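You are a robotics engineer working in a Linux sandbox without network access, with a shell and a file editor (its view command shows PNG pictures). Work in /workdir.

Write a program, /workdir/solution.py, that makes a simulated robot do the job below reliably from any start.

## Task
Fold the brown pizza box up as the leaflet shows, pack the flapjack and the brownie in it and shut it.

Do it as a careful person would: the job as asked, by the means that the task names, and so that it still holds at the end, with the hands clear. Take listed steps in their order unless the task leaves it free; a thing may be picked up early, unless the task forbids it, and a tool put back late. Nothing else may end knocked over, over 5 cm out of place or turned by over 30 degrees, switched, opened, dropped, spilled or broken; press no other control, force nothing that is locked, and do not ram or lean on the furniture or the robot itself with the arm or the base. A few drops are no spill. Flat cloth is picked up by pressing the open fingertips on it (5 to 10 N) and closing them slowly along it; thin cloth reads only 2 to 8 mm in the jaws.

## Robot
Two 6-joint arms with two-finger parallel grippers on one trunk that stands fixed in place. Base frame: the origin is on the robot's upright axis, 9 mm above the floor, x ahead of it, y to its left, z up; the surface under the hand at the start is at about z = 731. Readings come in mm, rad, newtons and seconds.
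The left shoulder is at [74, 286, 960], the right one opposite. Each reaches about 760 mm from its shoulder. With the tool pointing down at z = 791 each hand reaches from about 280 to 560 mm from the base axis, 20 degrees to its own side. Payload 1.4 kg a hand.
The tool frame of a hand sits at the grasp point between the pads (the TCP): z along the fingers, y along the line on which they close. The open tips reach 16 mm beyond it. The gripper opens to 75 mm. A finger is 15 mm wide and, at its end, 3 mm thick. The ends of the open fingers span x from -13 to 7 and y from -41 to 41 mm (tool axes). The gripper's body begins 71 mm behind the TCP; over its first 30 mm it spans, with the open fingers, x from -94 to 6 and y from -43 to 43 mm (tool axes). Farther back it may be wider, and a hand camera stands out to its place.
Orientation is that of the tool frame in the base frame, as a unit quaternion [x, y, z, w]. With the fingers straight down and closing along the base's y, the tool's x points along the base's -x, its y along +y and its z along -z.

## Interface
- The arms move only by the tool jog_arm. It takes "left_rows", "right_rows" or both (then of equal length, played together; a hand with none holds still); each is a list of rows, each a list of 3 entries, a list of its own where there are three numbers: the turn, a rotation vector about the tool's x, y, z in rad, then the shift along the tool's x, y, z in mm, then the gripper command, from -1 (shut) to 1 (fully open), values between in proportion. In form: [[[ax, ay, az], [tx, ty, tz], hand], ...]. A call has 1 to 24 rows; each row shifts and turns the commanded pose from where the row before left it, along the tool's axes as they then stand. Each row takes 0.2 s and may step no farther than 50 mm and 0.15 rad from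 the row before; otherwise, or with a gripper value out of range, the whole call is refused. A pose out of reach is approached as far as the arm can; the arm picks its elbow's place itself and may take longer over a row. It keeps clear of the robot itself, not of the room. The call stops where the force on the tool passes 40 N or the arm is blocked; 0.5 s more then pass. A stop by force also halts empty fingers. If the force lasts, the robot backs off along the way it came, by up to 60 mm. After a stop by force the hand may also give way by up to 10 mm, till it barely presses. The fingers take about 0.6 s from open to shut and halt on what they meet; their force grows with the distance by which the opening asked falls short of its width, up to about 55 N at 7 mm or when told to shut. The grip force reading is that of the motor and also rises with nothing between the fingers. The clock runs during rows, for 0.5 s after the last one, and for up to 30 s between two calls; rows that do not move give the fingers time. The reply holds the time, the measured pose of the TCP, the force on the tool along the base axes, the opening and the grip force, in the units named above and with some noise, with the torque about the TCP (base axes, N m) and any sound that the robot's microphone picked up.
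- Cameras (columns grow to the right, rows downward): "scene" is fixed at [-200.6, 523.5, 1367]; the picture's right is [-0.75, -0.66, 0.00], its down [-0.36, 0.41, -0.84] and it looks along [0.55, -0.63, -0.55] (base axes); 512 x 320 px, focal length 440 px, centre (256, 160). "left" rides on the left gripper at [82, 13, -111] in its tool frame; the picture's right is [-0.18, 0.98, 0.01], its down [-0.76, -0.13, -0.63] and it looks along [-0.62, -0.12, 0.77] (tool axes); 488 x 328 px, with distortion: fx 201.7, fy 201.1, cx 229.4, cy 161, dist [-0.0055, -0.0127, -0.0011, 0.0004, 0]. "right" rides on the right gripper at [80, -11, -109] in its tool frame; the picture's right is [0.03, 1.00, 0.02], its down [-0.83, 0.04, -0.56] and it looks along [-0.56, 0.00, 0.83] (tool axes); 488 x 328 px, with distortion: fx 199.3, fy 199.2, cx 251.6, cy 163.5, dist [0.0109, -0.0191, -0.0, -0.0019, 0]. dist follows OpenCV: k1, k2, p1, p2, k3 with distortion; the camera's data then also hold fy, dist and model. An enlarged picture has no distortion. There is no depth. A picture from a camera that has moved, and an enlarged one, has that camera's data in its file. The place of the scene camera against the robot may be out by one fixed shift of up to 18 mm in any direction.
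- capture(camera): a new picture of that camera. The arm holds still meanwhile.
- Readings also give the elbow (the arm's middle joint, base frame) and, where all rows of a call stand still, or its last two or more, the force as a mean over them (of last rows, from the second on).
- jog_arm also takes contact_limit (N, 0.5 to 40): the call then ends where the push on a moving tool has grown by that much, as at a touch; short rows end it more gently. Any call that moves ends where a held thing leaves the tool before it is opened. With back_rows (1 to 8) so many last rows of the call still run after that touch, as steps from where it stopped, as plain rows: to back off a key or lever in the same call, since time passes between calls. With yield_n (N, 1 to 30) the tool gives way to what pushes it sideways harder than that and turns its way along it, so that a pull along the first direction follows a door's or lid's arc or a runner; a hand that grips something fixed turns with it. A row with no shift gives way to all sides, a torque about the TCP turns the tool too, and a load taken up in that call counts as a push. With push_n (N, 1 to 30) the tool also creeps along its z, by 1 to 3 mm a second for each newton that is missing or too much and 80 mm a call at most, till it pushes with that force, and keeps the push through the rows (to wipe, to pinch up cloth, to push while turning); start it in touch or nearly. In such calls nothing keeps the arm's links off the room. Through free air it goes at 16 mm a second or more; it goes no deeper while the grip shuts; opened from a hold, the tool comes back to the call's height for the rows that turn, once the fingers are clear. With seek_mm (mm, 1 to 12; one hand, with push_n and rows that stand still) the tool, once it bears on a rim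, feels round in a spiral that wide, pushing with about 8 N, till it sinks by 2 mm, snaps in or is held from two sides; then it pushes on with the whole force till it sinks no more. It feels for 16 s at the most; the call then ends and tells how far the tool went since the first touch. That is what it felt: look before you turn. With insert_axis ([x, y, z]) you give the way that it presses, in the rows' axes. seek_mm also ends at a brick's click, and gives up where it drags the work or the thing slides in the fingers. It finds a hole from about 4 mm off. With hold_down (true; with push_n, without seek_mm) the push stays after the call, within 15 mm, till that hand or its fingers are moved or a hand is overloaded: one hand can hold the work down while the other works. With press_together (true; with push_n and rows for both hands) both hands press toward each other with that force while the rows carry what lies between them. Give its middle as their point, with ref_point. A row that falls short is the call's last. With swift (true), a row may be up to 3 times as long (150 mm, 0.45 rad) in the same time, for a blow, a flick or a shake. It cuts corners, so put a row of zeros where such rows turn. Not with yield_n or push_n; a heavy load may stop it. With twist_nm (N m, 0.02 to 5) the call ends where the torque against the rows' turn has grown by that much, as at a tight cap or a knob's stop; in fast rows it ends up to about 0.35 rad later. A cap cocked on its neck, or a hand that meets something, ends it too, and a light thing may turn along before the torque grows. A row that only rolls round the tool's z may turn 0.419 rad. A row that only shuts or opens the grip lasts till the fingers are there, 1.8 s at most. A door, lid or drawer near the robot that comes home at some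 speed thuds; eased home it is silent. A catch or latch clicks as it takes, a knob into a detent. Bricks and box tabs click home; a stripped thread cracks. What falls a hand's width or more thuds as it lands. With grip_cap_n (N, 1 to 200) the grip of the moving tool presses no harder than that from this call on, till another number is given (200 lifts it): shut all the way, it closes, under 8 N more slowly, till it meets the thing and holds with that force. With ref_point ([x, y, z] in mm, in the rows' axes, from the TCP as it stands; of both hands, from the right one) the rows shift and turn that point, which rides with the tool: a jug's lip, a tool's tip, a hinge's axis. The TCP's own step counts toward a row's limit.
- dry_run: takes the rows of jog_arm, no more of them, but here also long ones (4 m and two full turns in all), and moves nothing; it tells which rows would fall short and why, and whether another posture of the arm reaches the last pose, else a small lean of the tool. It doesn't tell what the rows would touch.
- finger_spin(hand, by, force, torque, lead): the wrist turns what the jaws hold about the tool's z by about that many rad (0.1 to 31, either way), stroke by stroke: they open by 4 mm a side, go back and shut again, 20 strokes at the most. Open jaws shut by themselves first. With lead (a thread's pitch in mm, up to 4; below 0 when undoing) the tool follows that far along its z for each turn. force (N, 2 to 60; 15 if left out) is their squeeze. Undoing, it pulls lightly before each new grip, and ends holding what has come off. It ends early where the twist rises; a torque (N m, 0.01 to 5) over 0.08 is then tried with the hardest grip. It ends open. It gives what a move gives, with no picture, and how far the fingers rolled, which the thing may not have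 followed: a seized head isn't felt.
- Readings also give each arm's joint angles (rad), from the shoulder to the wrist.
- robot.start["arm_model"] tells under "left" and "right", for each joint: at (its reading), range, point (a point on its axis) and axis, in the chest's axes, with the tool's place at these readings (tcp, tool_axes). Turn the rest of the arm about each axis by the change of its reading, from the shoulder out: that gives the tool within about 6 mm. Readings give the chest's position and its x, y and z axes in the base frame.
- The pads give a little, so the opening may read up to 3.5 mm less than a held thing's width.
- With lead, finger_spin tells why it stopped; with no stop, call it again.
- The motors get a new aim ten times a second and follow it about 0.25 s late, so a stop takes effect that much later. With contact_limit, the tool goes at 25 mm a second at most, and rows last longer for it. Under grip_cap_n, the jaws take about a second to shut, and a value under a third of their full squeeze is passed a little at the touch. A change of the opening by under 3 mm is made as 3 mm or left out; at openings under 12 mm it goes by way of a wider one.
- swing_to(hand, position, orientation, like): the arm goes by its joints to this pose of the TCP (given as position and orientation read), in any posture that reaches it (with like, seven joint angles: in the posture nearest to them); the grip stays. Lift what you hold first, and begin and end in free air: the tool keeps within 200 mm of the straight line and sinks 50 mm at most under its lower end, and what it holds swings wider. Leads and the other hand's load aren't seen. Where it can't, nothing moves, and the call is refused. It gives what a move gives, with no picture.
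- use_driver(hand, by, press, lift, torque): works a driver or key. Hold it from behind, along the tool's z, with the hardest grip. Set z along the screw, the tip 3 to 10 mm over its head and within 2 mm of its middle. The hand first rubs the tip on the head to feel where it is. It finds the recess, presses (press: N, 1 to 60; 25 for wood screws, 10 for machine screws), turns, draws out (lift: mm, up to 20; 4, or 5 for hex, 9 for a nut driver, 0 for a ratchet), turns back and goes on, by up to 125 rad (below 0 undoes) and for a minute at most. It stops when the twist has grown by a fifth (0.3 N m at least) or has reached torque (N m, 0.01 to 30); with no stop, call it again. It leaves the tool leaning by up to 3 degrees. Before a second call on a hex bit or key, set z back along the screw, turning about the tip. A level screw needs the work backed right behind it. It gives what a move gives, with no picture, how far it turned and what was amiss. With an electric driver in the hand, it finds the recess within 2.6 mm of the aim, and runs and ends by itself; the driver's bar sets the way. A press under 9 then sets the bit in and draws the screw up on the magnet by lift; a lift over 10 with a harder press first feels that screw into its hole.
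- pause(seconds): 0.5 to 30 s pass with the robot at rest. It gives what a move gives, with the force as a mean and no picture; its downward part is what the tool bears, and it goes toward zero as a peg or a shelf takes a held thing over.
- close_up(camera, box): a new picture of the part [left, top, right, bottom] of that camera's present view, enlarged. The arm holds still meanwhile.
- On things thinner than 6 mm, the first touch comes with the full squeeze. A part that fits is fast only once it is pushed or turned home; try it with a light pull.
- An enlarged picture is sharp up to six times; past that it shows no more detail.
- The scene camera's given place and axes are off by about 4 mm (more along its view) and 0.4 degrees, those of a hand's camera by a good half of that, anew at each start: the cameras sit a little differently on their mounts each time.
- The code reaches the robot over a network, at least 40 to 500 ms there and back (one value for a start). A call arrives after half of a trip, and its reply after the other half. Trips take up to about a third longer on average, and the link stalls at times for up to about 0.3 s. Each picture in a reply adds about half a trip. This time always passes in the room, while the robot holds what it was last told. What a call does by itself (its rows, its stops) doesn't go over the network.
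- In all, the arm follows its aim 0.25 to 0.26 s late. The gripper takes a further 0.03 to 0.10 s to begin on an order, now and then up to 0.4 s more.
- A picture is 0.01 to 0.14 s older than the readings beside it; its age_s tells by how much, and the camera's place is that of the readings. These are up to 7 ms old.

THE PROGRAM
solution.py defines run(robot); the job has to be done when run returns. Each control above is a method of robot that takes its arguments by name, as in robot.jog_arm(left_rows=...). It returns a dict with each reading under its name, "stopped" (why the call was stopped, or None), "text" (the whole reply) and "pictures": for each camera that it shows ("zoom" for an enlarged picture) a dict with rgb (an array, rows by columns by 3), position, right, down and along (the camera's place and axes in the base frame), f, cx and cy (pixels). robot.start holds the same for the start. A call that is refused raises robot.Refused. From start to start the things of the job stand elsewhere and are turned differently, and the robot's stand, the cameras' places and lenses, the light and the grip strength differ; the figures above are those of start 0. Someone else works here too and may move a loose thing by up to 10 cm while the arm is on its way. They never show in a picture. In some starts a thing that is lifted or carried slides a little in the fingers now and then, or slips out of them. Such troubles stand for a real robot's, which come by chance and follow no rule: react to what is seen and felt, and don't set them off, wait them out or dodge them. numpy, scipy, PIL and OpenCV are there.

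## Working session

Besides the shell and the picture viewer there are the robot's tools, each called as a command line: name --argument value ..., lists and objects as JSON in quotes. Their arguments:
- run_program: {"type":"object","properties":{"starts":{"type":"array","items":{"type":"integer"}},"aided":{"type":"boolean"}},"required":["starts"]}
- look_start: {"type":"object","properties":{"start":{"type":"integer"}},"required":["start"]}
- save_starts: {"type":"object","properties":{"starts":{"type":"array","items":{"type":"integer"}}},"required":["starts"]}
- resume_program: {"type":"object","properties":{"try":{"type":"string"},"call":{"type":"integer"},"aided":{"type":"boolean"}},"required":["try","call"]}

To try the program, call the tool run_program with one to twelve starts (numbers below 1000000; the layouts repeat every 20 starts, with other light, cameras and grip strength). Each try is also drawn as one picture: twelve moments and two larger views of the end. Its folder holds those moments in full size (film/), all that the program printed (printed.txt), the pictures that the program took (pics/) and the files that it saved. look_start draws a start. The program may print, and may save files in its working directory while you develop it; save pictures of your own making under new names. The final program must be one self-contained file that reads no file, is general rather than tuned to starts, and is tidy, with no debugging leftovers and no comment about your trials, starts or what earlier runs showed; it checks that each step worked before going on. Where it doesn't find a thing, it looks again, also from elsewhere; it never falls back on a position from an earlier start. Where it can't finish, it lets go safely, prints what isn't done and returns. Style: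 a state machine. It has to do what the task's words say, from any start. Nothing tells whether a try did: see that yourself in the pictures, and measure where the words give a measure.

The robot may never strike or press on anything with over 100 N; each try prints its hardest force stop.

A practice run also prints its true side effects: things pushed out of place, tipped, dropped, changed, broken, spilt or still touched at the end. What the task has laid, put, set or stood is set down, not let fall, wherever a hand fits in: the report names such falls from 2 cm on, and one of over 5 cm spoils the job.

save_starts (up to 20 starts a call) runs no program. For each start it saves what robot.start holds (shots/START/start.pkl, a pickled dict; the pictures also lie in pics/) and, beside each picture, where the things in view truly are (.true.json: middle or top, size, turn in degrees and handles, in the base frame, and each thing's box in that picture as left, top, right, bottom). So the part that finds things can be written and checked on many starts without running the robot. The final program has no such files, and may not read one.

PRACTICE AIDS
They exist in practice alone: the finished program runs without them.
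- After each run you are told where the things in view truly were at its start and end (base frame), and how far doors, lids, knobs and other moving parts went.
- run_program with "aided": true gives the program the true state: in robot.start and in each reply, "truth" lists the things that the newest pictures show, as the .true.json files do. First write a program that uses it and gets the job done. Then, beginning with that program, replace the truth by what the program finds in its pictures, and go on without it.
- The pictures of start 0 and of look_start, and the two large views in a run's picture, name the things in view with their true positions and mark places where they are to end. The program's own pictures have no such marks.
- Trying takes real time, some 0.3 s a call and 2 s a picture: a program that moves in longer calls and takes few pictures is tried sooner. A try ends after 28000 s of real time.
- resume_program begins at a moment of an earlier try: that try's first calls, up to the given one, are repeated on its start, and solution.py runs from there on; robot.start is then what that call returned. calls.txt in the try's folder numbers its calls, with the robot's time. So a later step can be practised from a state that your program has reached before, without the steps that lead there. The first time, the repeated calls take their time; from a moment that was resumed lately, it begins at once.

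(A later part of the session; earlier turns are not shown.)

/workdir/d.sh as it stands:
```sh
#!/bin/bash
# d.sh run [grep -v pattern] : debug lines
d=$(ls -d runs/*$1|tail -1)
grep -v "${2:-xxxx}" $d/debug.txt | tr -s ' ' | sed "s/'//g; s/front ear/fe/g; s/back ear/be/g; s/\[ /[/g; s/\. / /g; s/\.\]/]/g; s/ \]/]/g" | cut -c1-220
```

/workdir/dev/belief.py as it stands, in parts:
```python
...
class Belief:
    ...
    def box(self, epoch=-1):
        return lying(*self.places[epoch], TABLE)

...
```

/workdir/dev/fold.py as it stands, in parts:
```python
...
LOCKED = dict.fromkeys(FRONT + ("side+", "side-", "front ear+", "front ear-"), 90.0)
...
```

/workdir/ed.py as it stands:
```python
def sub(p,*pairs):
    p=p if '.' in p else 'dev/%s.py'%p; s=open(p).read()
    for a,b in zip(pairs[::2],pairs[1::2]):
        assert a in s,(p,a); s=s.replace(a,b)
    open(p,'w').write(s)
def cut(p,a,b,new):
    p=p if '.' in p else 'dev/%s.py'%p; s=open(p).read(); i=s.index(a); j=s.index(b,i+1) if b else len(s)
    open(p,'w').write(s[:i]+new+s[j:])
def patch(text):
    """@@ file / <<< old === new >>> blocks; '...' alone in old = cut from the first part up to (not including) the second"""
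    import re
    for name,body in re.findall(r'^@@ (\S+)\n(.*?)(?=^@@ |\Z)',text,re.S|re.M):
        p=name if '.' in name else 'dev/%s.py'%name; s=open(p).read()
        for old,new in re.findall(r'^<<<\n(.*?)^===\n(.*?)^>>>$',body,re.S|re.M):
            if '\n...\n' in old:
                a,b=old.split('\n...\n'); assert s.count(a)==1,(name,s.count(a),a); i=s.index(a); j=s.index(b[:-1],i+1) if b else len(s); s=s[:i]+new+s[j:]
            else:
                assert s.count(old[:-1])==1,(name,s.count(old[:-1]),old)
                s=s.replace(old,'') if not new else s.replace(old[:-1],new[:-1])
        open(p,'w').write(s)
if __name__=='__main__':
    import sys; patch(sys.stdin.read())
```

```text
truly, at the start (base frame, mm): brown pizza box middle [326.0, -105.0, 747.0], turned -172.0 degrees; flapjack middle [279.0, 164.0, 765.0], turned 104.0 degrees; brown pizza box inside top [327.0, -107.0, 749.0], turned -172.0 degrees; brownie middle [369.0, 189.0, 765.0], turned 129.0 degrees; brown pizza box front wall middle [310.0, 10.0, 747.0], turned to -0.0 degrees (shut 90.0, open 0.0); brown pizza box wall top middle [307.0, 37.0, 747.0], turned to -0.0 degrees (shut 90.0, open 0.0); brown pizza box right side middle [217.0, -120.0, 747.0], turned to 0.0 degrees (shut 90.0, open 0.0); brown pizza box left side middle [436.0, -90.0, 747.0], turned to 0.0 degrees (shut 90.0, open 0.0); tray bake board middle [317.0, 191.0, 750.0], turned -80.0 degrees; brown pizza box right front ear middle [201.0, -4.0, 747.0], turned to -0.0 degrees (shut 90.0, open 0.0); brown pizza box inner wall middle [303.0, 64.0, 747.0], turned to 0.0 degrees (shut 90.0, open 0.0); brown pizza box left front ear middle [420.0, 27.0, 747.0], turned to -0.0 degrees (shut 90.0, open 0.0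); brown pizza box back wall middle [342.0, -219.0, 747.0], turned to -0.0 degrees (shut 90.0, open 0.0); brown pizza box right back ear middle [233.0, -234.0, 747.0], turned to 0.0 degrees (shut 90.0, open 0.0); brown pizza box left back ear middle [452.0, -204.0, 747.0], turned to 0.0 degrees (shut 90.0, open 0.0); brown pizza box lid middle [358.0, -329.0, 747.0], turned to 0.0 degrees (shut 90.0, open 0.0)
truly, at the end (base frame, mm): brown pizza box middle [367.0, -99.0, 747.0], turned -175.0 degrees; flapjack middle [331.0, -101.0, 759.0], turned 96.0 degrees; brown pizza box inside top [367.0, -101.0, 749.0], turned -175.0 degrees; brownie middle [397.0, -97.0, 759.0], turned 95.0 degrees; brown pizza box wall top middle [359.0, -11.0, 795.0], turned to 89.2 degrees (shut 90.0, open 0.0); brown pizza box inner wall middle [359.0, -14.0, 772.0], turned to 89.9 degrees (shut 90.0, open 0.0); brown pizza box front wall middle [358.0, -7.0, 771.0], turned to 89.4 degrees (shut 90.0, open 0.0); brown pizza box right front ear middle [301.0, -16.0, 772.0], turned to 89.6 degrees (shut 90.0, open 0.0); brown pizza box right side middle [280.0, -107.0, 771.0], turned to 89.2 degrees (shut 90.0, open 0.0); brown pizza box left side middle [453.0, -91.0, 771.0], turned to 89.5 degrees (shut 90.0, open 0.0); brown pizza box right back ear middle [314.0, -201.0, 771.0], turned to 71.2 degrees (shut 90.0, open 0.0); brown pizza box left back ear middle [435.0, -188.0, 771.0], turned to 75.9 degrees (shut 90.0, open 0.0); brown pizza box back wall middle [377.0, -214.0, 747.0], turned to 0.0 degrees (shut 90.0, open 0.0); brown pizza box right lid wing middle [307.0, -334.0, 766.0], turned to 97.3 degrees (shut 90.0, open 0.0); brown pizza box lid flap middle [395.0, -416.0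, 766.0], turned to 71.9 degrees (shut 90.0, open 0.0); brown pizza box lid middle [386.0, -324.0, 747.0], turned to -0.0 degrees (shut 90.0, open 0.0)
truly, parts that move: brown pizza box front wall turns from 90 (shut) to 0 (open) degrees: -0 at the start, -0.1 to 95.1 on the way, 89.4 at the end; brown pizza box wall top turns from 90 (shut) to 0 (open) degrees: -0 at the start, -0 to 91.3 on the way, 89.2 at the end; brown pizza box right side turns from 90 (shut) to 0 (open) degrees: 0 at the start, 0 to 140.6 on the way, 89.2 at the end; brown pizza box left side turns from 90 (shut) to 0 (open) degrees: 0 at the start, 0 to 135.9 on the way, 89.5 at the end; brown pizza box right front ear turns from 90 (shut) to 0 (open) degrees: -0 at the start, -12.8 to 143.5 on the way, 89.6 at the end; brown pizza box inner wall turns from 90 (shut) to 0 (open) degrees: 0 at the start, -0.1 to 120.2 on the way, 89.9 at the end; brown pizza box left front ear turns from 90 (shut) to 0 (open) degrees: -0 at the start, -2.9 to 147.1 on the way, 89.6 at the end; brown pizza box back wall turns from 90 (shut) to 0 (open) degrees: -0 at the start, -1.6 to 0.2 on the way, 0 at the end
While trying to fold up the back wall: a move was cut short: stopped in row 20 (left hand): the force on the tool passed its limit at 40 N (the readings are from after the stop); the commanded pose is now the measured one
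Traceback (most recent call last):
  File "solution.py", line 2274, in run
    for k in range(0,len(_DBG['rec']),16): pickle.dump(_DBG['rec'][k:k+16],open('rec%02d.pkl'%(k//16),'wb'))
                                           ~~~~~~~~~~~^^^^^^^^^^^^^^^^^^^^^^^^^^^^^^^^^^^^^^^^^^^^^^^^^^^^^^
_pickle.PicklingError: Can't pickle <class '<run_path>.Block'>: import of module '<run_path>' failed

start 25: the program crashed; ended at 4203 s after 3099 calls; force stops 0; side effects: bake box inner is still touched; picture: runs/069_start25/film.png
truly, at the start (base frame, mm): brown pizza box middle [394.0, -174.0, 748.0], turned -169.0 degrees; flapjack middle [276.0, 184.0, 767.0], turned 91.0 degrees; brown pizza box inside top [394.0, -176.0, 750.0], turned -169.0 degrees; brownie middle [376.0, 166.0, 767.0], turned 90.0 degrees; tray bake board middle [326.0, 164.0, 752.0], turned -94.0 degrees; brown pizza box inner wall middle [363.0, -7.0, 748.0], turned to 0.0 degrees (shut 90.0, open 0.0); brown pizza box wall top middle [368.0, -34.0, 748.0], turned to -0.0 degrees (shut 90.0, open 0.0); brown pizza box right side middle [285.0, -195.0, 748.0], turned to 0.0 degrees (shut 90.0, open 0.0); brown pizza box front wall middle [373.0, -61.0, 748.0], turned to -0.0 degrees (shut 90.0, open 0.0); brown pizza box right front ear middle [264.0, -79.0, 748.0], turned to -0.0 degrees (shut 90.0, open 0.0); brown pizza box right back ear middle [306.0, -308.0, 748.0], turned to 0.0 degrees (shut 90.0, open 0.0); brown pizza box left front ear middle [481.0, -39.0, 748.0], turned to -0.0 degrees (shut 90.0, open 0.0); brown pizza box back wall middle [415.0, -288.0, 748.0], turned to -0.0 degrees (shut 90.0, open 0.0); brown pizza box left side middle [503.0, -154.0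, 748.0], turned to 0.0 degrees (shut 90.0, open 0.0); brown pizza box left back ear middle [523.0, -267.0, 748.0], turned to 0.0 degrees (shut 90.0, open 0.0); brown pizza box right lid wing middle [337.0, -418.0, 748.0], turned to 0.0 degrees (shut 90.0, open 0.0)
truly, at the end (base frame, mm): brown pizza box middle [361.0, -49.0, 749.0], turned -179.0 degrees; flapjack middle [327.0, -48.0, 760.0], turned 100.0 degrees; brown pizza box inside top [361.0, -50.0, 751.0], turned -179.0 degrees; brownie middle [376.0, -50.0, 772.0], turned 100.0 degrees; brown pizza box inner wall middle [359.0, 78.0, 785.0], turned to 96.1 degrees (shut 90.0, open 0.0); brown pizza box front wall middle [359.0, 66.0, 757.0], turned to 17.2 degrees (shut 90.0, open 0.0); brown pizza box wall top middle [359.0, 92.0, 766.0], turned to 18.3 degrees (shut 90.0, open 0.0); brown pizza box right front ear middle [299.0, 44.0, 776.0], turned to 78.2 degrees (shut 90.0, open 0.0); brown pizza box left front ear middle [421.0, 47.0, 778.0], turned to 78.2 degrees (shut 90.0, open 0.0); brown pizza box lid middle [362.0, -176.0, 871.0], turned to 41.1 degrees (shut 90.0, open 0.0); brown pizza box right side middle [272.0, -50.0, 772.0], turned to 83.9 degrees (shut 90.0, open 0.0); tray bake board middle [326.0, 164.0, 752.0], turned -93.0 degrees; brown pizza box left side middle [451.0, -47.0, 774.0], turned to 81.2 degrees (shut 90.0, open 0.0); brown pizza box left lid wing middle [441.0, -156.0, 876.0], turned to 99.6 degrees (shut 90.0, open 0.0); brown pizza box right lid wing middle [283.0, -159.0, 874.0], turned to 99.6 degrees (shut 90.0, open 0.0); brown pizza box back wall middle [363.0, -157.0, 767.0], turned to 46.9 degrees (shut 90.0, open 0.0)
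truly, parts that move: brown pizza box inner wall turns from 90 (shut) to 0 (open) degrees: 0 at the start, -0.1 to 128.3 on the way, 96.1 at the end; brown pizza box wall top turns from 90 (shut) to 0 (open) degrees: -0 at the start, -8 to 70.1 on the way, 18.3 at the end; brown pizza box right side turns from 90 (shut) to 0 (open) degrees: 0 at the start, 0 to 140.2 on the way, 83.9 at the end; brown pizza box front wall turns from 90 (shut) to 0 (open) degrees: -0 at the start, -2.9 to 91.6 on the way, 17.2 at the end; brown pizza box right front ear turns from 90 (shut) to 0 (open) degrees: -0 at the start, -12 to 146 on the way, 78.2 at the end; brown pizza box right back ear turns from 90 (shut) to 0 (open) degrees: 0 at the start, -12 to 141.7 on the way, 81.3 at the end; brown pizza box left front ear turns from 90 (shut) to 0 (open) degrees: -0 at the start, -2.8 to 147.6 on the way, 78.2 at the end; brown pizza box back wall turns from 90 (shut) to 0 (open) degrees: -0 at the start, -1.7 to 95.4 on the way, 46.9 at the end
While trying to pack the flapjack and the brownie: one bar is not to be seen
While trying to pack the flapjack and the brownie: one bar is not to be seen
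While trying to pack the flapjack and the brownie: one bar is not to be seen
Traceback (most recent call last):
  File "solution.py", line 2274, in run
    for k in range(0,len(_DBG['rec']),16): pickle.dump(_DBG['rec'][k:k+16],open('rec%02d.pkl'%(k//16),'wb'))
                                           ~~~~~~~~~~~^^^^^^^^^^^^^^^^^^^^^^^^^^^^^^^^^^^^^^^^^^^^^^^^^^^^^^
_pickle.PicklingError: Can't pickle <class '<run_path>.Block'>: import of module '<run_path>' failed

start 29: the program crashed; ended at 2990 s after 1853 calls; force stops 1, the hardest at 41 N; side effects: bb board was pushed out of place; picture: runs/069_start29/film.png
truly, at the start (base frame, mm): brown pizza box middle [367.0, -165.0, 742.0], turned 173.0 degrees; flapjack middle [423.0, 169.0, 761.0], turned 75.0 degrees; brown pizza box inside top [367.0, -167.0, 744.0], turned 173.0 degrees; brownie middle [338.0, 215.0, 761.0], turned -106.0 degrees; brown pizza box right side middle [257.0, -151.0, 742.0], turned to 0.0 degrees (shut 90.0, open 0.0); brown pizza box right front ear middle [272.0, -35.0, 742.0], turned to -0.0 degrees (shut 90.0, open 0.0); brown pizza box front wall middle [382.0, -50.0, 742.0], turned to -0.0 degrees (shut 90.0, open 0.0); brown pizza box right back ear middle [243.0, -265.0, 742.0], turned to 0.0 degrees (shut 90.0, open 0.0); brown pizza box wall top middle [385.0, -23.0, 742.0], turned to -0.0 degrees (shut 90.0, open 0.0); brown pizza box back wall middle [353.0, -280.0, 742.0], turned to -0.0 degrees (shut 90.0, open 0.0); brown pizza box inner wall middle [388.0, 4.0, 742.0], turned to 0.0 degrees (shut 90.0, open 0.0); brown pizza box left side middle [477.0, -179.0, 742.0], turned to 0.0 degrees (shut 90.0, open 0.0); brown pizza box left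 front ear middle [492.0, -62.0, 742.0], turned to -0.0 degrees (shut 90.0, open 0.0); brown pizza box left back ear middle [462.0, -293.0, 742.0], turned to 0.0 degrees (shut 90.0, open 0.0); brown pizza box right lid wing middle [239.0, -380.0, 742.0], turned to 0.0 degrees (shut 90.0, open 0.0); brown pizza box lid middle [339.0, -389.0, 742.0], turned to 0.0 degrees (shut 90.0, open 0.0)
truly, at the end (base frame, mm): brown pizza box middle [161.0, 166.0, 743.0], turned -147.0 degrees; flapjack middle [417.0, 291.0, 761.0], turned 87.0 degrees; brownie middle [194.0, 172.0, 754.0], turned -61.0 degrees; tray bake board middle [378.0, 289.0, 746.0], turned -103.0 degrees; brown pizza box left side middle [233.0, 214.0, 767.0], turned to 90.9 degrees (shut 90.0, open 0.0); brown pizza box wall top middle [112.0, 240.0, 791.0], turned to 86.9 degrees (shut 90.0, open 0.0); brown pizza box lid flap middle [328.0, -89.0, 819.0], turned to 63.1 degrees (shut 90.0, open 0.0); brown pizza box left back ear middle [261.0, 123.0, 766.0], turned to 82.9 degrees (shut 90.0, open 0.0); brown pizza box inner wall middle [114.0, 237.0, 767.0], turned to 92.2 degrees (shut 90.0, open 0.0); brown pizza box front wall middle [110.0, 243.0, 767.0], turned to 89.4 degrees (shut 90.0, open 0.0); box leaflet middle [683.0, -459.0, 874.0], turned -87.0 degrees; brown pizza box right lid wing middle [214.0, -59.0, 790.0], turned to 98.8 degrees (shut 90.0, open 0.0); brown pizza box left lid wing middle [349.0, 29.0, 790.0], turned to 91.6 degrees (shut 90.0, open 0.0); brown pizza box back wall middle [224.0, 70.0, 743.0], turned to -0.0 degrees (shut 90.0, open 0.0); brown pizza box right side middle [88.0, 119.0, 767.0], turned to 89.0 degrees (shut 90.0, open 0.0); brown pizza box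 lid middle [282.0, -19.0, 771.0], turned to 19.3 degrees (shut 90.0, open 0.0)
truly, parts that move: brown pizza box right side turns from 90 (shut) to 0 (open) degrees: 0 at the start, 0 to 138.9 on the way, 89 at the end; brown pizza box right front ear turns from 90 (shut) to 0 (open) degrees: -0 at the start, -9.1 to 144.6 on the way, 89.6 at the end; brown pizza box front wall turns from 90 (shut) to 0 (open) degrees: -0 at the start, -1.2 to 92.3 on the way, 89.4 at the end; brown pizza box right back ear turns from 90 (shut) to 0 (open) degrees: 0 at the start, -9 to 150.6 on the way, 78.5 at the end; brown pizza box wall top turns from 90 (shut) to 0 (open) degrees: -0 at the start, -3 to 89.3 on the way, 86.9 at the end; brown pizza box back wall turns from 90 (shut) to 0 (open) degrees: -0 at the start, -4.1 to 13.5 on the way, -0 at the end; brown pizza box inner wall turns from 90 (shut) to 0 (open) degrees: 0 at the start, -0.1 to 124.8 on the way, 92.2 at the end; brown pizza box left side turns from 90 (shut) to 0 (open) degrees: 0 at the start, 0 to 135.4 on the way, 90.9 at the end
While trying to pack the flapjack and the brownie: the bar is no longer there
While trying to pack the flapjack and the brownie: the bar is no longer there
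While trying to pack the flapjack and the brownie: the bar is no longer there
While trying to pack the flapjack and the brownie: the bar is no longer there
While trying to pack the flapjack and the brownie: the bar is no longer there
While trying to shut the lid: a move was cut short: stopped in row 14 (right hand): the force on the tool passed its limit at 41 N (the readings are from after the stop); the commanded pose is now the measured one
The box is folded, packed and shut.
Traceback (most recent call last):
  File "solution.py", line 2274, in run
    for k in range(0,len(_DBG['rec']),16): pickle.dump(_DBG['rec'][k:k+16],open('rec%02d.pkl'%(k//16),'wb'))
                                           ~~~~~~~~~~~^^^^^^^^^^^^^^^^^^^^^^^^^^^^^^^^^^^^^^^^^^^^^^^^^^^^^^
_pickle.PicklingError: Can't pickle <class '<run_path>.Block'>: import of module '<run_path>' failed

start 32: the program crashed; ended at 2574 s after 1791 calls; force stops 2, the hardest at 45 N; side effects: none; picture: runs/069_start32/film.png
truly, at the start (base frame, mm): brown pizza box middle [305.0, -173.0, 737.0], turned -164.0 degrees; flapjack middle [314.0, 242.0, 756.0], turned 129.0 degrees; brown pizza box inside top [305.0, -174.0, 738.0], turned -164.0 degrees; brownie middle [237.0, 198.0, 756.0], turned 112.0 degrees; brown pizza box front wall middle [272.0, -62.0, 737.0], turned to -0.0 degrees (shut 90.0, open 0.0); brown pizza box wall top middle [265.0, -35.0, 737.0], turned to -0.0 degrees (shut 90.0, open 0.0); brown pizza box left front ear middle [378.0, -29.0, 737.0], turned to -0.0 degrees (shut 90.0, open 0.0); tray bake board middle [274.0, 238.0, 741.0], turned -54.0 degrees; brown pizza box inner wall middle [257.0, -10.0, 737.0], turned to 0.0 degrees (shut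 90.0, open 0.0); brown pizza box left side middle [411.0, -142.0, 737.0], turned to 0.0 degrees (shut 90.0, open 0.0); brown pizza box right front ear middle [166.0, -91.0, 737.0], turned to -0.0 degrees (shut 90.0, open 0.0); brown pizza box right side middle [199.0, -204.0, 737.0], turned to 0.0 degrees (shut 90.0, open 0.0); brown pizza box back wall middle [337.0, -284.0, 737.0], turned to -0.0 degrees (shut 90.0, open 0.0); brown pizza box left back ear middle [443.0, -253.0, 737.0], turned to 0.0 degrees (shut 90.0, open 0.0); brown pizza box right back ear middle [231.0, -314.0, 737.0], turned to 0.0 degrees (shut 90.0, open 0.0); yellow t-shirt middle [599.0, -9.0, 767.0], its own corners (two of the hem, then the upper outer ends) [[521.0, -20.0, 737.0], [592.0, -6.0, 737.0], [656.0, -103.0, 737.0], [538.0, 63.0, 737.0]], the middle of its top edge [684.0, -25.0, 740.0], 21% lying open
truly, at the end (base frame, mm): brown pizza box middle [393.0, -25.0, 737.0], turned -155.0 degrees; flapjack middle [314.0, 242.0, 756.0], turned 129.0 degrees; brown pizza box inside top [394.0, -26.0, 738.0], turned -155.0 degrees; brownie middle [422.0, -12.0, 748.0], turned 116.0 degrees; brown pizza box right lid wing middle [419.0, -265.0, 761.0], turned to 99.8 degrees (shut 90.0, open 0.0); tray bake board middle [274.0, 238.0, 741.0], turned -54.0 degrees; brown pizza box lid flap middle [529.0, -313.0, 765.0], turned to 66.6 degrees (shut 90.0, open 0.0); brown pizza box lid middle [490.0, -229.0, 742.0], turned to 3.3 degrees (shut 90.0, open 0.0); brown pizza box right back ear middle [379.0, -143.0, 761.0], turned to 62.7 degrees (shut 90.0, open 0.0); brown pizza box back wall middle [443.0, -130.0, 737.0], turned to -0.0 degrees (shut 90.0, open 0.0); brown pizza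 box left lid wing middle [564.0, -197.0, 761.0], turned to 92.5 degrees (shut 90.0, open 0.0); brown pizza box wall top middle [355.0, 55.0, 785.0], turned to 87.8 degrees (shut 90.0, open 0.0); brown pizza box front wall middle [354.0, 58.0, 761.0], turned to 89.4 degrees (shut 90.0, open 0.0); brown pizza box right side middle [315.0, -62.0, 761.0], turned to 89.1 degrees (shut 90.0, open 0.0); brown pizza box inner wall middle [357.0, 52.0, 762.0], turned to 91.4 degrees (shut 90.0, open 0.0); brown pizza box left back ear middle [486.0, -83.0, 760.0], turned to 82.5 degrees (shut 90.0, open 0.0)
truly, parts that move: brown pizza box front wall turns from 90 (shut) to 0 (open) degrees: -0 at the start, -0.3 to 92.4 on the way, 89.4 at the end; brown pizza box wall top turns from 90 (shut) to 0 (open) degrees: -0 at the start, -4.4 to 89.3 on the way, 87.8 at the end; brown pizza box left front ear turns from 90 (shut) to 0 (open) degrees: -0 at the start, -0.8 to 146 on the way, 89.6 at the end; brown pizza box inner wall turns from 90 (shut) to 0 (open) degrees: 0 at the start, -0.2 to 123 on the way, 91.4 at the end; brown pizza box left side turns from 90 (shut) to 0 (open) degrees: 0 at the start, 0 to 134.3 on the way, 91 at the end; brown pizza box right front ear turns from 90 (shut) to 0 (open) degrees: -0 at the start, -14.2 to 144.4 on the way, 89.6 at the end; brown pizza box right side turns from 90 (shut) to 0 (open) degrees: 0 at the start, 0 to 141.3 on the way, 89.1 at the end; brown pizza box back wall turns from 90 (shut) to 0 (open) degrees: -0 at the start, -0.7 to 0.1 on the way, -0 at the end
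While trying to fold up the sides: a move was cut short: stopped in row 3 (right hand): the force on the tool passed its limit at 42 N (the readings are from after the stop); the commanded pose is now the measured one
While trying to fold up the front wall: a move was cut short: stopped in row 13 (right hand): the force on the tool passed its limit at 45 N (the readings are from after the stop); the commanded pose is now the measured one
While trying to pack the flapjack and the brownie: one bar is not to be seen
While trying to pack the flapjack and the brownie: one bar is not to be seen
While trying to pack the flapjack and the brownie: one bar is not to be seen
While trying to pack the flapjack and the brownie: one bar is not to be seen
While trying to pack the flapjack and the brownie: one bar is not to be seen
While trying to shut the lid: the box has been moved
The box is folded, packed and shut.
Traceback (most recent call last):
  File "solution.py", line 2274, in run
    for k in range(0,len(_DBG['rec']),16): pickle.dump(_DBG['rec'][k:k+16],open('rec%02d.pkl'%(k//16),'wb'))
                                           ~~~~~~~~~~~^^^^^^^^^^^^^^^^^^^^^^^^^^^^^^^^^^^^^^^^^^^^^^^^^^^^^^
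_pickle.PicklingError: Can't pickle <class '<run_path>.Block'>: import of module '<run_path>' failed

start 33: the program crashed; ended at 2813 s after 1881 calls; force stops 0; side effects: none; picture: runs/069_start33/film.png
truly, at the start (base frame, mm): brown pizza box middle [447.0, -147.0, 751.0], turned 178.0 degrees; flapjack middle [472.0, 216.0, 770.0], turned -104.0 degrees; brown pizza box inside top [447.0, -149.0, 753.0], turned 178.0 degrees; brownie middle [554.0, 197.0, 770.0], turned 69.0 degrees; brown pizza box right side middle [336.0, -144.0, 751.0], turned to 0.0 degrees (shut 90.0, open 0.0); brown pizza box right front ear middle [339.0, -27.0, 751.0], turned to -0.0 degrees (shut 90.0, open 0.0); brown pizza box right back ear middle [333.0, -259.0, 751.0], turned to 0.0 degrees (shut 90.0, open 0.0); brown pizza box front wall middle [450.0, -31.0, 751.0], turned to -0.0 degrees (shut 90.0, open 0.0); brown pizza box back wall middle [443.0, -263.0, 751.0], turned to -0.0 degrees (shut 90.0, open 0.0); brown pizza box wall top middle [451.0, -4.0, 751.0], turned to -0.0 degrees (shut 90.0, open 0.0); brown pizza box inner wall middle [451.0, 23.0, 751.0], turned to 0.0 degrees (shut 90.0, open 0.0); brown pizza box right lid wing middle [339.0, -374.0, 751.0], turned to 0.0 degrees (shut 90.0, open 0.0); brown pizza box left side middle [557.0, -150.0, 751.0], turned to 0.0 degrees (shut 90.0, open 0.0); brown pizza box lid middle [440.0, -373.0, 751.0], turned to 0.0 degrees (shut 90.0, open 0.0); brown pizza box left front ear middle [560.0, -33.0, 751.0], turned to -0.0 degrees (shut 90.0, open 0.0); brown pizza box left back ear middle [554.0, -265.0, 751.0], turned to 0.0 degrees (shut 90.0, open 0.0)
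truly, at the end (base frame, mm): brown pizza box middle [385.0, -72.0, 751.0], turned -175.0 degrees; flapjack middle [414.0, -66.0, 763.0], turned -85.0 degrees; brown pizza box inside top [385.0, -74.0, 753.0], turned -175.0 degrees; brownie middle [349.0, -79.0, 763.0], turned 94.0 degrees; brown pizza box wall top middle [378.0, 16.0, 800.0], turned to 88.3 degrees (shut 90.0, open 0.0); brown pizza box left side middle [471.0, -65.0, 776.0], turned to 91.0 degrees (shut 90.0, open 0.0); brown pizza box inner wall middle [378.0, 13.0, 776.0], turned to 90.8 degrees (shut 90.0, open 0.0); brown pizza box front wall middle [377.0, 20.0, 776.0], turned to 89.4 degrees (shut 90.0, open 0.0); brown pizza box right side middle [298.0, -79.0, 776.0], turned to 89.1 degrees (shut 90.0, open 0.0); brown pizza box left back ear middle [451.0, -159.0, 775.0], turned to 82.2 degrees (shut 90.0, open 0.0); brown pizza box right back ear middle [331.0, -175.0, 776.0], turned to 66.6 degrees (shut 90.0, open 0.0); brown pizza box back wall middle [394.0, -187.0, 751.0], turned to 0.0 degrees (shut 90.0, open 0.0); brown pizza box right lid wing middle [325.0, -307.0, 770.0], turned to 101.0 degrees (shut 90.0, open 0.0); brown pizza box lid flap middle [410.0, -388.0, 771.0], turned to 77.4 degrees (shut 90.0, open 0.0); brown pizza box lid middle [403.0, -297.0, 751.0], turned to -0.0 degrees (shut 90.0, open 0.0); brown pizza box left lid wing middle [482.0, -294.0, 770.0], turned to 99.1 degrees (shut 90.0, open 0.0)
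truly, parts that move: brown pizza box right side turns from 90 (shut) to 0 (open) degrees: 0 at the start, 0 to 140.4 on the way, 89.1 at the end; brown pizza box right front ear turns from 90 (shut) to 0 (open) degrees: -0 at the start, -12.3 to 143.9 on the way, 89.6 at the end; brown pizza box right back ear turns from 90 (shut) to 0 (open) degrees: 0 at the start, -12.3 to 142.3 on the way, 66.6 at the end; brown pizza box front wall turns from 90 (shut) to 0 (open) degrees: -0 at the start, -0.5 to 90.9 on the way, 89.4 at the end; brown pizza box back wall turns from 90 (shut) to 0 (open) degrees: -0 at the start, -1.5 to 0.2 on the way, 0 at the end; brown pizza box wall top turns from 90 (shut) to 0 (open) degrees: -0 at the start, -0 to 89.1 on the way, 88.3 at the end; brown pizza box inner wall turns from 90 (shut) to 0 (open) degrees: 0 at the start, -0.1 to 126.3 on the way, 90.8 at the end; brown pizza box right lid wing turns from 90 (shut) to 0 (open) degrees: 0 at the start, 0 to 168.7 on the way, 101 at the end
Traceback (most recent call last):
  File "solution.py", line 2274, in run
    for k in range(0,len(_DBG['rec']),16): pickle.dump(_DBG['rec'][k:k+16],open('rec%02d.pkl'%(k//16),'wb'))
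                                           ~~~~~~~~~~~^^^^^^^^^^^^^^^^^^^^^^^^^^^^^^^^^^^^^^^^^^^^^^^^^^^^^^
_pickle.PicklingError: Can't pickle <class '<run_path>.Block'>: import of module '<run_path>' failed

start 35: the program crashed; ended at 3060 s after 1795 calls; force stops 0; side effects: none; picture: runs/069_start35/film.png
truly, at the start (base frame, mm): brown pizza box middle [356.0, -138.0, 732.0], turned 155.0 degrees; flapjack middle [303.0, 223.0, 751.0], turned 81.0 degrees; brown pizza box inside top [355.0, -140.0, 733.0], turned 155.0 degrees; brownie middle [392.0, 197.0, 751.0], turned 62.0 degrees; tray bake board middle [344.0, 225.0, 736.0], turned -91.0 degrees; brown pizza box right front ear middle [305.0, 15.0, 732.0], turned to -0.0 degrees (shut 90.0, open 0.0); brown pizza box inner wall middle [427.0, 16.0, 732.0], turned to 0.0 degrees (shut 90.0, open 0.0); brown pizza box right side middle [255.0, -92.0, 732.0], turned to -0.0 degrees (shut 90.0, open 0.0); brown pizza box wall top middle [416.0, -8.0, 732.0], turned to 0.0 degrees (shut 90.0, open 0.0); brown pizza box back wall middle [307.0, -243.0, 732.0], turned to -0.0 degrees (shut 90.0, open 0.0); brown pizza box front wall middle [404.0, -33.0, 732.0], turned to -0.0 degrees (shut 90.0, open 0.0); brown pizza box right back ear middle [207.0, -196.0, 732.0], turned to 0.0 degrees (shut 90.0, open 0.0); brown pizza box left side middle [456.0, -185.0, 732.0], turned to 0.0 degrees (shut 90.0, open 0.0); brown pizza box left back ear middle [408.0, -289.0, 732.0], turned to 0.0 degrees (shut 90.0, open 0.0); brown pizza box left front ear middle [505.0, -78.0, 733.0], turned to 1.8 degrees (shut 90.0, open 0.0); brown pizza box lid middle [261.0, -343.0, 732.0],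 turned to 0.0 degrees (shut 90.0, open 0.0)
truly, at the end (base frame, mm): brown pizza box middle [359.0, -33.0, 732.0], turned -179.0 degrees; flapjack middle [386.0, -30.0, 743.0], turned 91.0 degrees; brown pizza box inside top [359.0, -35.0, 733.0], turned -179.0 degrees; brownie middle [322.0, -30.0, 743.0], turned 91.0 degrees; brown pizza box right side middle [272.0, -34.0, 756.0], turned to 89.0 degrees (shut 90.0, open 0.0); brown pizza box right back ear middle [300.0, -128.0, 756.0], turned to 76.7 degrees (shut 90.0, open 0.0); brown pizza box wall top middle [357.0, 56.0, 780.0], turned to 85.5 degrees (shut 90.0, open 0.0); brown pizza box left back ear middle [420.0, -125.0, 755.0], turned to 80.4 degrees (shut 90.0, open 0.0); brown pizza box inner wall middle [358.0, 52.0, 757.0], turned to 93.6 degrees (shut 90.0, open 0.0); brown pizza box back wall middle [361.0, -149.0, 732.0], turned to 0.0 degrees (shut 90.0, open 0.0); brown pizza box front wall middle [357.0, 59.0, 756.0], turned to 89.4 degrees (shut 90.0, open 0.0); brown pizza box left side middle [445.0, -32.0, 756.0], turned to 90.8 degrees (shut 90.0, open 0.0); brown pizza box right lid wing middle [283.0, -263.0, 750.0], turned to 98.9 degrees (shut 90.0, open 0.0); brown pizza box lid middle [362.0, -259.0, 732.0], turned to -0.0 degrees (shut 90.0, open 0.0); brown pizza box lid flap middle [364.0, -349.0, 751.0], turned to 79.5 degrees (shut 90.0, open 0.0); brown pizza box left lid wing middle [441.0, -261.0, 750.0], turned to 99.1 degrees (shut 90.0, open 0.0)
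truly, parts that move: brown pizza box right front ear turns from 90 (shut) to 0 (open) degrees: -0 at the start, -10 to 141.8 on the way, 89.6 at the end; brown pizza box inner wall turns from 90 (shut) to 0 (open) degrees: 0 at the start, -0.1 to 122.2 on the way, 93.6 at the end; brown pizza box right side turns from 90 (shut) to 0 (open) degrees: -0 at the start, -0 to 139.3 on the way, 89 at the end; brown pizza box wall top turns from 90 (shut) to 0 (open) degrees: 0 at the start, -1 to 86.2 on the way, 85.5 at the end; brown pizza box back wall turns from 90 (shut) to 0 (open) degrees: -0 at the start, -0.2 to 0.3 on the way, 0 at the end; brown pizza box front wall turns from 90 (shut) to 0 (open) degrees: -0 at the start, -1 to 92.7 on the way, 89.4 at the end; brown pizza box right back ear turns from 90 (shut) to 0 (open) degrees: 0 at the start, -10 to 140.7 on the way, 76.7 at the end; brown pizza box left side turns from 90 (shut) to 0 (open) degrees: 0 at the start, 0 to 137.7 on the way, 90.8 at the end
Traceback (most recent call last):
  File "solution.py", line 2274, in run
    for k in range(0,len(_DBG['rec']),16): pickle.dump(_DBG['rec'][k:k+16],open('rec%02d.pkl'%(k//16),'wb'))
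                                           ~~~~~~~~~~~^^^^^^^^^^^^^^^^^^^^^^^^^^^^^^^^^^^^^^^^^^^^^^^^^^^^^^
_pickle.PicklingError: Can't pickle <class '<run_path>.Block'>: import of module '<run_path>' failed

start 36: the program crashed; ended at 3277 s after 1875 calls; force stops 2, the hardest at 51 N; side effects: none; picture: runs/069_start36/film.png
truly, at the start (base frame, mm): brown pizza box middle [284.0, -178.0, 733.0], turned 167.0 degrees; flapjack middle [414.0, 131.0, 752.0], turned -102.0 degrees; brown pizza box inside top [284.0, -180.0, 734.0], turned 167.0 degrees; brownie middle [321.0, 139.0, 752.0], turned -93.0 degrees; tray bake board middle [368.0, 113.0, 737.0], turned -95.0 degrees; brown pizza box inner wall middle [321.0, -12.0, 733.0], turned to 0.0 degrees (shut 90.0, open 0.0); brown pizza box wall top middle [315.0, -39.0, 733.0], turned to -0.0 degrees (shut 90.0, open 0.0); brown pizza box front wall middle [309.0, -65.0, 733.0], turned to -0.0 degrees (shut 90.0, open 0.0); brown pizza box right front ear middle [202.0, -40.0, 733.0], turned to -0.0 degrees (shut 90.0, open 0.0); brown pizza box right side middle [176.0, -154.0, 733.0], turned to 0.0 degrees (shut 90.0, open 0.0); brown pizza box left front ear middle [418.0, -88.0, 733.0], turned to -0.0 degrees (shut 90.0, open 0.0); brown pizza box back wall middle [259.0, -291.0, 733.0], turned to -0.0 degrees (shut 90.0, open 0.0); brown pizza box left side middle [392.0, -202.0, 733.0], turned to 0.0 degrees (shut 90.0, open 0.0); brown pizza box right back ear middle [151.0, -267.0, 733.0], turned to 0.0 degrees (shut 90.0, open 0.0); brown pizza box left back ear middle [367.0, -315.0, 733.0], turned to 0.0 degrees (shut 90.0, open 0.0); brown pizza box lid middle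 [235.0, -399.0, 733.0], turned to 0.0 degrees (shut 90.0, open 0.0)
truly, at the end (base frame, mm): brown pizza box middle [385.0, -97.0, 733.0], turned -172.0 degrees; flapjack middle [392.0, 177.0, 752.0], turned -90.0 degrees; brown pizza box inside top [386.0, -98.0, 734.0], turned -172.0 degrees; brownie middle [300.0, 166.0, 752.0], turned -81.0 degrees; brown pizza box left back ear middle [457.0, -180.0, 756.0], turned to 81.4 degrees (shut 90.0, open 0.0); brown pizza box left side middle [470.0, -85.0, 757.0], turned to 91.5 degrees (shut 90.0, open 0.0); brown pizza box right side middle [299.0, -109.0, 757.0], turned to 89.1 degrees (shut 90.0, open 0.0); brown pizza box right back ear middle [337.0, -205.0, 757.0], turned to 61.6 degrees (shut 90.0, open 0.0); brown pizza box wall top middle [373.0, -9.0, 781.0], turned to 88.0 degrees (shut 90.0, open 0.0); brown pizza box back wall middle [402.0, -211.0, 733.0], turned to -0.1 degrees (shut 90.0, open 0.0); brown pizza box inner wall middle [373.0, -13.0, 758.0], turned to 91.1 degrees (shut 90.0, open 0.0); brown pizza box front wall middle [372.0, -6.0, 757.0], turned to 89.4 degrees (shut 90.0, open 0.0); brown pizza box lid middle [417.0, -321.0, 734.0], turned to 0.8 degrees (shut 90.0, open 0.0); brown pizza box left lid wing middle [496.0, -312.0, 753.0], turned to 97.6 degrees (shut 90.0, open 0.0); brown pizza box right lid wing middle [339.0, -335.0, 752.0], turned to 100.2 degrees (shut 90.0, open 0.0); yellow t-shirt middle [621.0, -125.0, 763.0], its own corners (two of the hem, then the upper outer ends) [[541.0, -123.0, 733.0], [614.0, -120.0, 733.0], [662.0, -227.0, 732.0], [572.0, -44.0, 732.0]], the middle of its top edge [702.0, -154.0, 736.0], 21% lying open
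truly, parts that move: brown pizza box inner wall turns from 90 (shut) to 0 (open) degrees: 0 at the start, -0.1 to 122.9 on the way, 91.1 at the end; brown pizza box wall top turns from 90 (shut) to 0 (open) degrees: -0 at the start, -0 to 90.7 on the way, 88 at the end; brown pizza box front wall turns from 90 (shut) to 0 (open) degrees: -0 at the start, -0.8 to 92.3 on the way, 89.4 at the end; brown pizza box right front ear turns from 90 (shut) to 0 (open) degrees: -0 at the start, -10.7 to 143.7 on the way, 89.6 at the end; brown pizza box right side turns from 90 (shut) to 0 (open) degrees: 0 at the start, 0 to 139.6 on the way, 89.1 at the end; brown pizza box left front ear turns from 90 (shut) to 0 (open) degrees: -0 at the start, -4.6 to 143.1 on the way, 89.6 at the end; brown pizza box back wall turns from 90 (shut) to 0 (open) degrees: -0 at the start, -6.1 to 0.4 on the way, -0.1 at the end; brown pizza box left side turns from 90 (shut) to 0 (open) degrees: 0 at the start, 0 to 136.7 on the way, 91.5 at the end
While trying to fold up the front wall: a move was cut short: stopped in row 12 (right hand): the force on the tool passed its limit at 42 N (the readings are from after the stop); the commanded pose is now the measured one
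While trying to fold up the back wall: a move was cut short: stopped in row 20 (left hand): the force on the tool passed its limit at 51 N (the readings are from after the stop); the commanded pose is now the measured one
While trying to pack the flapjack and the brownie: the hands have no room to work
While trying to pack the flapjack and the brownie: the hands have no room to work
While trying to pack the flapjack and the brownie: the hands have no room to work
While trying to pack the flapjack and the brownie: the hands have no room to work
While trying to pack the flapjack and the brownie: the hands have no room to work
While trying to pack the flapjack and the brownie: the hands have no room to work
Traceback (most recent call last):
  File "solution.py", line 2274, in run
    for k in range(0,len(_DBG['rec']),16): pickle.dump(_DBG['rec'][k:k+16],open('rec%02d.pkl'%(k//16),'wb'))
                                           ~~~~~~~~~~~^^^^^^^^^^^^^^^^^^^^^^^^^^^^^^^^^^^^^^^^^^^^^^^^^^^^^^
_pickle.PicklingError: Can't pickle <class '<run_path>.Block'>: import of module '<run_path>' failed

start 39: the program crashed; ended at 3054 s after 2107 calls; force stops 2, the hardest at 40 N; side effects: none; picture: runs/069_start39/film.png
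truly, at the start (base frame, mm): brown pizza box middle [298.0, -139.0, 747.0], turned 141.0 degrees; flapjack middle [379.0, 190.0, 766.0], turned 98.0 degrees; brown pizza box inside top [297.0, -140.0, 749.0], turned 141.0 degrees; brownie middle [294.0, 164.0, 766.0], turned -88.0 degrees; tray bake board middle [337.0, 176.0, 751.0], turned -85.0 degrees; brown pizza box right side middle [212.0, -69.0, 747.0], turned to 0.0 degrees (shut 90.0, open 0.0); brown pizza box right front ear middle [287.0, 22.0, 747.0], turned to -0.0 degrees (shut 90.0, open 0.0); brown pizza box front wall middle [371.0, -49.0, 747.0], turned to -0.0 degrees (shut 90.0, open 0.0); brown pizza box right back ear middle [140.0, -159.0, 747.0], turned to 0.0 degrees (shut 90.0, open 0.0); brown pizza box wall top middle [389.0, -28.0, 747.0], turned to -0.0 degrees (shut 90.0, open 0.0); brown pizza box inner wall middle [406.0, -7.0, 747.0], turned to 0.0 degrees (shut 90.0, open 0.0); brown pizza box back wall middle [225.0, -229.0, 747.0], turned to -0.0 degrees (shut 90.0, open 0.0); brown pizza box left side middle [384.0, -209.0, 747.0], turned to -0.0 degrees (shut 90.0, open 0.0); brown pizza box left front ear middle [458.0, -117.0, 747.0], turned to -0.0 degrees (shut 90.0, open 0.0); brown pizza box left back ear middle [311.0, -298.0, 747.0], turned to 0.0 degrees (shut 90.0, open 0.0); brown pizza box lid middle [156.0, -314.0, 747.0], turned to -0.0 degrees (shut 90.0, open 0.0)
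truly, at the end (base frame, mm): brown pizza box middle [375.0, -27.0, 747.0], turned -163.0 degrees; flapjack middle [369.0, 213.0, 766.0], turned 103.0 degrees; brown pizza box inside top [376.0, -28.0, 749.0], turned -163.0 degrees; brownie middle [403.0, -8.0, 759.0], turned -70.0 degrees; brown pizza box wall top middle [348.0, 58.0, 796.0], turned to 85.5 degrees (shut 90.0, open 0.0); brown pizza box left side middle [457.0, -1.0, 771.0], turned to 90.5 degrees (shut 90.0, open 0.0); brown pizza box inner wall middle [350.0, 54.0, 772.0], turned to 93.6 degrees (shut 90.0, open 0.0); brown pizza box right side middle [292.0, -53.0, 771.0], turned to 89.0 degrees (shut 90.0, open 0.0); brown pizza box front wall middle [347.0, 61.0, 771.0], turned to 89.4 degrees (shut 90.0, open 0.0); brown pizza box left back ear middle [460.0, -97.0, 771.0], turned to 81.0 degrees (shut 90.0, open 0.0); brown pizza box right front ear middle [293.0, 40.0, 772.0], turned to 89.6 degrees (shut 90.0, open 0.0); brown pizza box right back ear middle [345.0, -142.0, 772.0], turned to 61.6 degrees (shut 90.0, open 0.0); brown pizza box back wall middle [410.0, -137.0, 747.0], turned to 0.0 degrees (shut 90.0, open 0.0); yellow t-shirt middle [605.0, -80.0, 778.0], its own corners (two of the hem, then the upper outer ends) [[526.0, -82.0, 747.0], [598.0, -76.0, 747.0], [651.0, -180.0, 747.0], [553.0, -1.0, 747.0]], the middle of its top edge [688.0, -105.0, 751.0], 21% lying open; brown pizza box right lid wing middle [369.0, -269.0, 766.0], turned to 101.7 degrees (shut 90.0, open 0.0); brown pizza box lid middle [443.0, -243.0, 747.0], turned to 0.0 degrees (shut 90.0, open 0.0)
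truly, parts that move: brown pizza box right side turns from 90 (shut) to 0 (open) degrees: 0 at the start, 0 to 140.7 on the way, 89 at the end; brown pizza box right front ear turns from 90 (shut) to 0 (open) degrees: -0 at the start, -12.9 to 141.9 on the way, 89.6 at the end; brown pizza box front wall turns from 90 (shut) to 0 (open) degrees: -0 at the start, -1.8 to 90.8 on the way, 89.4 at the end; brown pizza box right back ear turns from 90 (shut) to 0 (open) degrees: 0 at the start, -12.9 to 141.2 on the way, 61.6 at the end; brown pizza box wall top turns from 90 (shut) to 0 (open) degrees: -0 at the start, -2 to 86.3 on the way, 85.5 at the end; brown pizza box inner wall turns from 90 (shut) to 0 (open) degrees: 0 at the start, -0.1 to 124.5 on the way, 93.6 at the end; brown pizza box back wall turns from 90 (shut) to 0 (open) degrees: -0 at the start, -1.3 to 0.1 on the way, 0 at the end; brown pizza box left side turns from 90 (shut) to 0 (open) degrees: -0 at the start, -0 to 138.1 on the way, 90.5 at the end
While trying to fold up the sides: a move was cut short: stopped in row 7 (right hand): the force on the tool passed its limit at 40 N (the readings are from after the stop); the commanded pose is now the measured one
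While trying to fold up the sides: a move was cut short: stopped in row 3 (right hand): the force on the tool passed its limit at 40 N (the readings are from after the stop); the commanded pose is now the measured one
While trying to fold up the lid's wings and flap: the box has been moved
While trying to pack the flapjack and the brownie: the bar is no longer there
While trying to pack the flapjack and the brownie: the bar is no longer there
While trying to pack the flapjack and the brownie: the bar is no longer there
While trying to pack the flapjack and the brownie: the bar is no longer there
While trying to pack the flapjack and the brownie: the bar is no longer there
Traceback (most recent call last):
  File "solution.py", line 2274, in run
    for k in range(0,len(_DBG['rec']),16): pickle.dump(_DBG['rec'][k:k+16],open('rec%02d.pkl'%(k//16),'wb'))
                                           ~~~~~~~~~~~^^^^^^^^^^^^^^^^^^^^^^^^^^^^^^^^^^^^^^^^^^^^^^^^^^^^^^
_pickle.PicklingError: Can't pickle <class '<run_path>.Block'>: import of module '<run_path>' failed
```

```bash
cd /workdir && cp -r dev old/dev13
python3 ed.py <<'E'
@@ dbg
<<<
args=copy.deepcopy(args),
===
args=copy.deepcopy([tuple(a) if isinstance(a,Block) else a for a in args]),
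>>>
E
for s in 20 21 22 23 24 25 29 32 33 35 36 39; do echo -n "$s: "; grep "==" runs/069_start$s/debug.txt | awk '{c[$3]++; if(!($3 in o)){o[$3]=++n; nm[n]=$3; st[n]=$1}} END{for(i=2;i<=n;i++) printf "%s%s:%d ",substr(nm[i],1,5),st[i],c[nm[i]]}'; tail -1 runs/069_start$s/debug.txt; done;  ./d.sh 069_start33 "follow\|look\|reset\|lens" | cut -c1-200 | sed -n '/== back_wall/,/== pack/p' | head -24
```

```text
20: sides[80]:6 ears[308]:6 front[508]:4 inner[646]:9 lid_e[1347]:8 back_[1671]:4 pack[1782]:7 shut[2113]:3 [2296] end t=3240 wall=3929 cpu=314
21: sides[81]:5 ears[286]:6 front[492]:4 inner[644]:7 lid_e[1019]:7 back_[1292]:6 pack[1473]:6 shut[1702]:4 [1875] end t=3210 wall=3762 cpu=280
22: sides[80]:9 ears[579]:6 front[767]:4 inner[923]:9 lid_e[1487]:9 back_[1949]:6 pack[2202]:2 shut[2277]:5 [2332] end t=3280 wall=3987 cpu=271
23: sides[80]:6 ears[388]:6 front[598]:4 inner[744]:9 lid_e[1246]:10 back_[1610]:6 pack[1799]:6 shut[2051]:1 [2054] end t=2967 wall=3554 cpu=332
24: sides[82]:6 ears[320]:5 front[471]:3 inner[584]:9 lid_e[1092]:7 back_[1399]:6 pack[1602]:3 shut[1721]:5 [1989] end t=2822 wall=3418 cpu=296
25: sides[84]:6 ears[410]:6 front[622]:5 inner[821]:9 lid_e[1430]:13 back_[2489]:3 pack[2579]:7 shut[2987]:2 [3099] end t=4203 wall=5001 cpu=309
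29: sides[80]:7 ears[383]:6 front[581]:4 inner[733]:3 lid_e[866]:10 back_[1409]:6 pack[1630]:6 shut[1802]:1 [1853] end t=2990 wall=3567 cpu=244
32: sides[80]:8 ears[402]:6 front[618]:4 inner[806]:3 lid_e[933]:8 back_[1287]:6 pack[1490]:6 shut[1766]:2 [1791] end t=2574 wall=2974 cpu=242
33: sides[95]:6 ears[421]:6 front[637]:4 inner[781]:3 lid_e[910]:8 back_[1248]:6 pack[1471]:2 shut[1547]:5 [1881] end t=2812 wall=3277 cpu=268
35: sides[80]:6 ears[314]:5 front[483]:5 inner[670]:4 lid_e[819]:8 back_[1175]:6 pack[1424]:2 shut[1497]:5 [1795] end t=3059 wall=4338 cpu=256
36: sides[80]:6 ears[300]:5 front[477]:4 inner[625]:9 lid_e[1132]:6 back_[1388]:6 pack[1570]:6 shut[1757]:4 [1875] end t=3276 wall=3848 cpu=310
39: sides[76]:10 ears[626]:5 front[795]:4 inner[937]:5 lid_e[1132]:10 back_[1507]:6 pack[1717]:6 shut[1909]:4 [2107] end t=3053 wall=3678 cpu=299
[1248] == back_wall 1 t=1928
[1248] ! choose ((back, 0, 10, -1, 46), ((0, 12), 90, 0, -1)) 0.4
[1265] lid 0 -0 99 nan
[1279] seen [369 -40 3] back 1(-0) lid -2(0) flap 58(64) fe- 84(90)
[1279] == back_wall 2 t=1980
[1279] ! choose ((back, 0, 20, -1, 54), ((0, 12), 115, 0, -1)) 0.8
[1298] lid 0 -0 nan 101
[1310] seen [369 -39 4] back -4(0) lid 5(-0) flap 58(64) fe- 80(90)
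[1310] == back_wall 3 t=2039
[1310] ! choose ((back, 0, 20, -1, 46), ((0, 12), 65, 0, -1)) 1.0
[1333] lid 0 -0 nan nan
[1347] seen [367 -40 4] back -4(0) lid 5(-0) flap 57(64) side+ 86(91) fe- 76(90)
[1347] == back_wall 4 t=2107
[1347] ! choose ((back, 0, 30, -1, 54), ((0, 12), 140, 0, -1)) 1.4
[1364] lid 0 nan nan 101
[1378] seen [369 -39 4] back -4(0) lid 5(-0) flap 52(64) fe- 68(90)
[1378] == back_wall 5 t=2172
[1378] ! choose ((back, 0, 30, -1, 46), ((0, 12), 40, 0, -1)) 1.6
[1395] lid 0 nan nan 101
[1409] seen [370 -39 3] back -1(0) lid 2(-0) flap 61(64) fe- 77(90)
[1409] == back_wall 6 t=2232
[1409] ! SKIP
[1414] bar [460.3 220 770.3] 0.89 flapjack [0.4 -1.2 0 -0.3]
[1414] bar [540.6 202 769.9] 0.84 brownie [0.7 -3 0.4 0.4]
```

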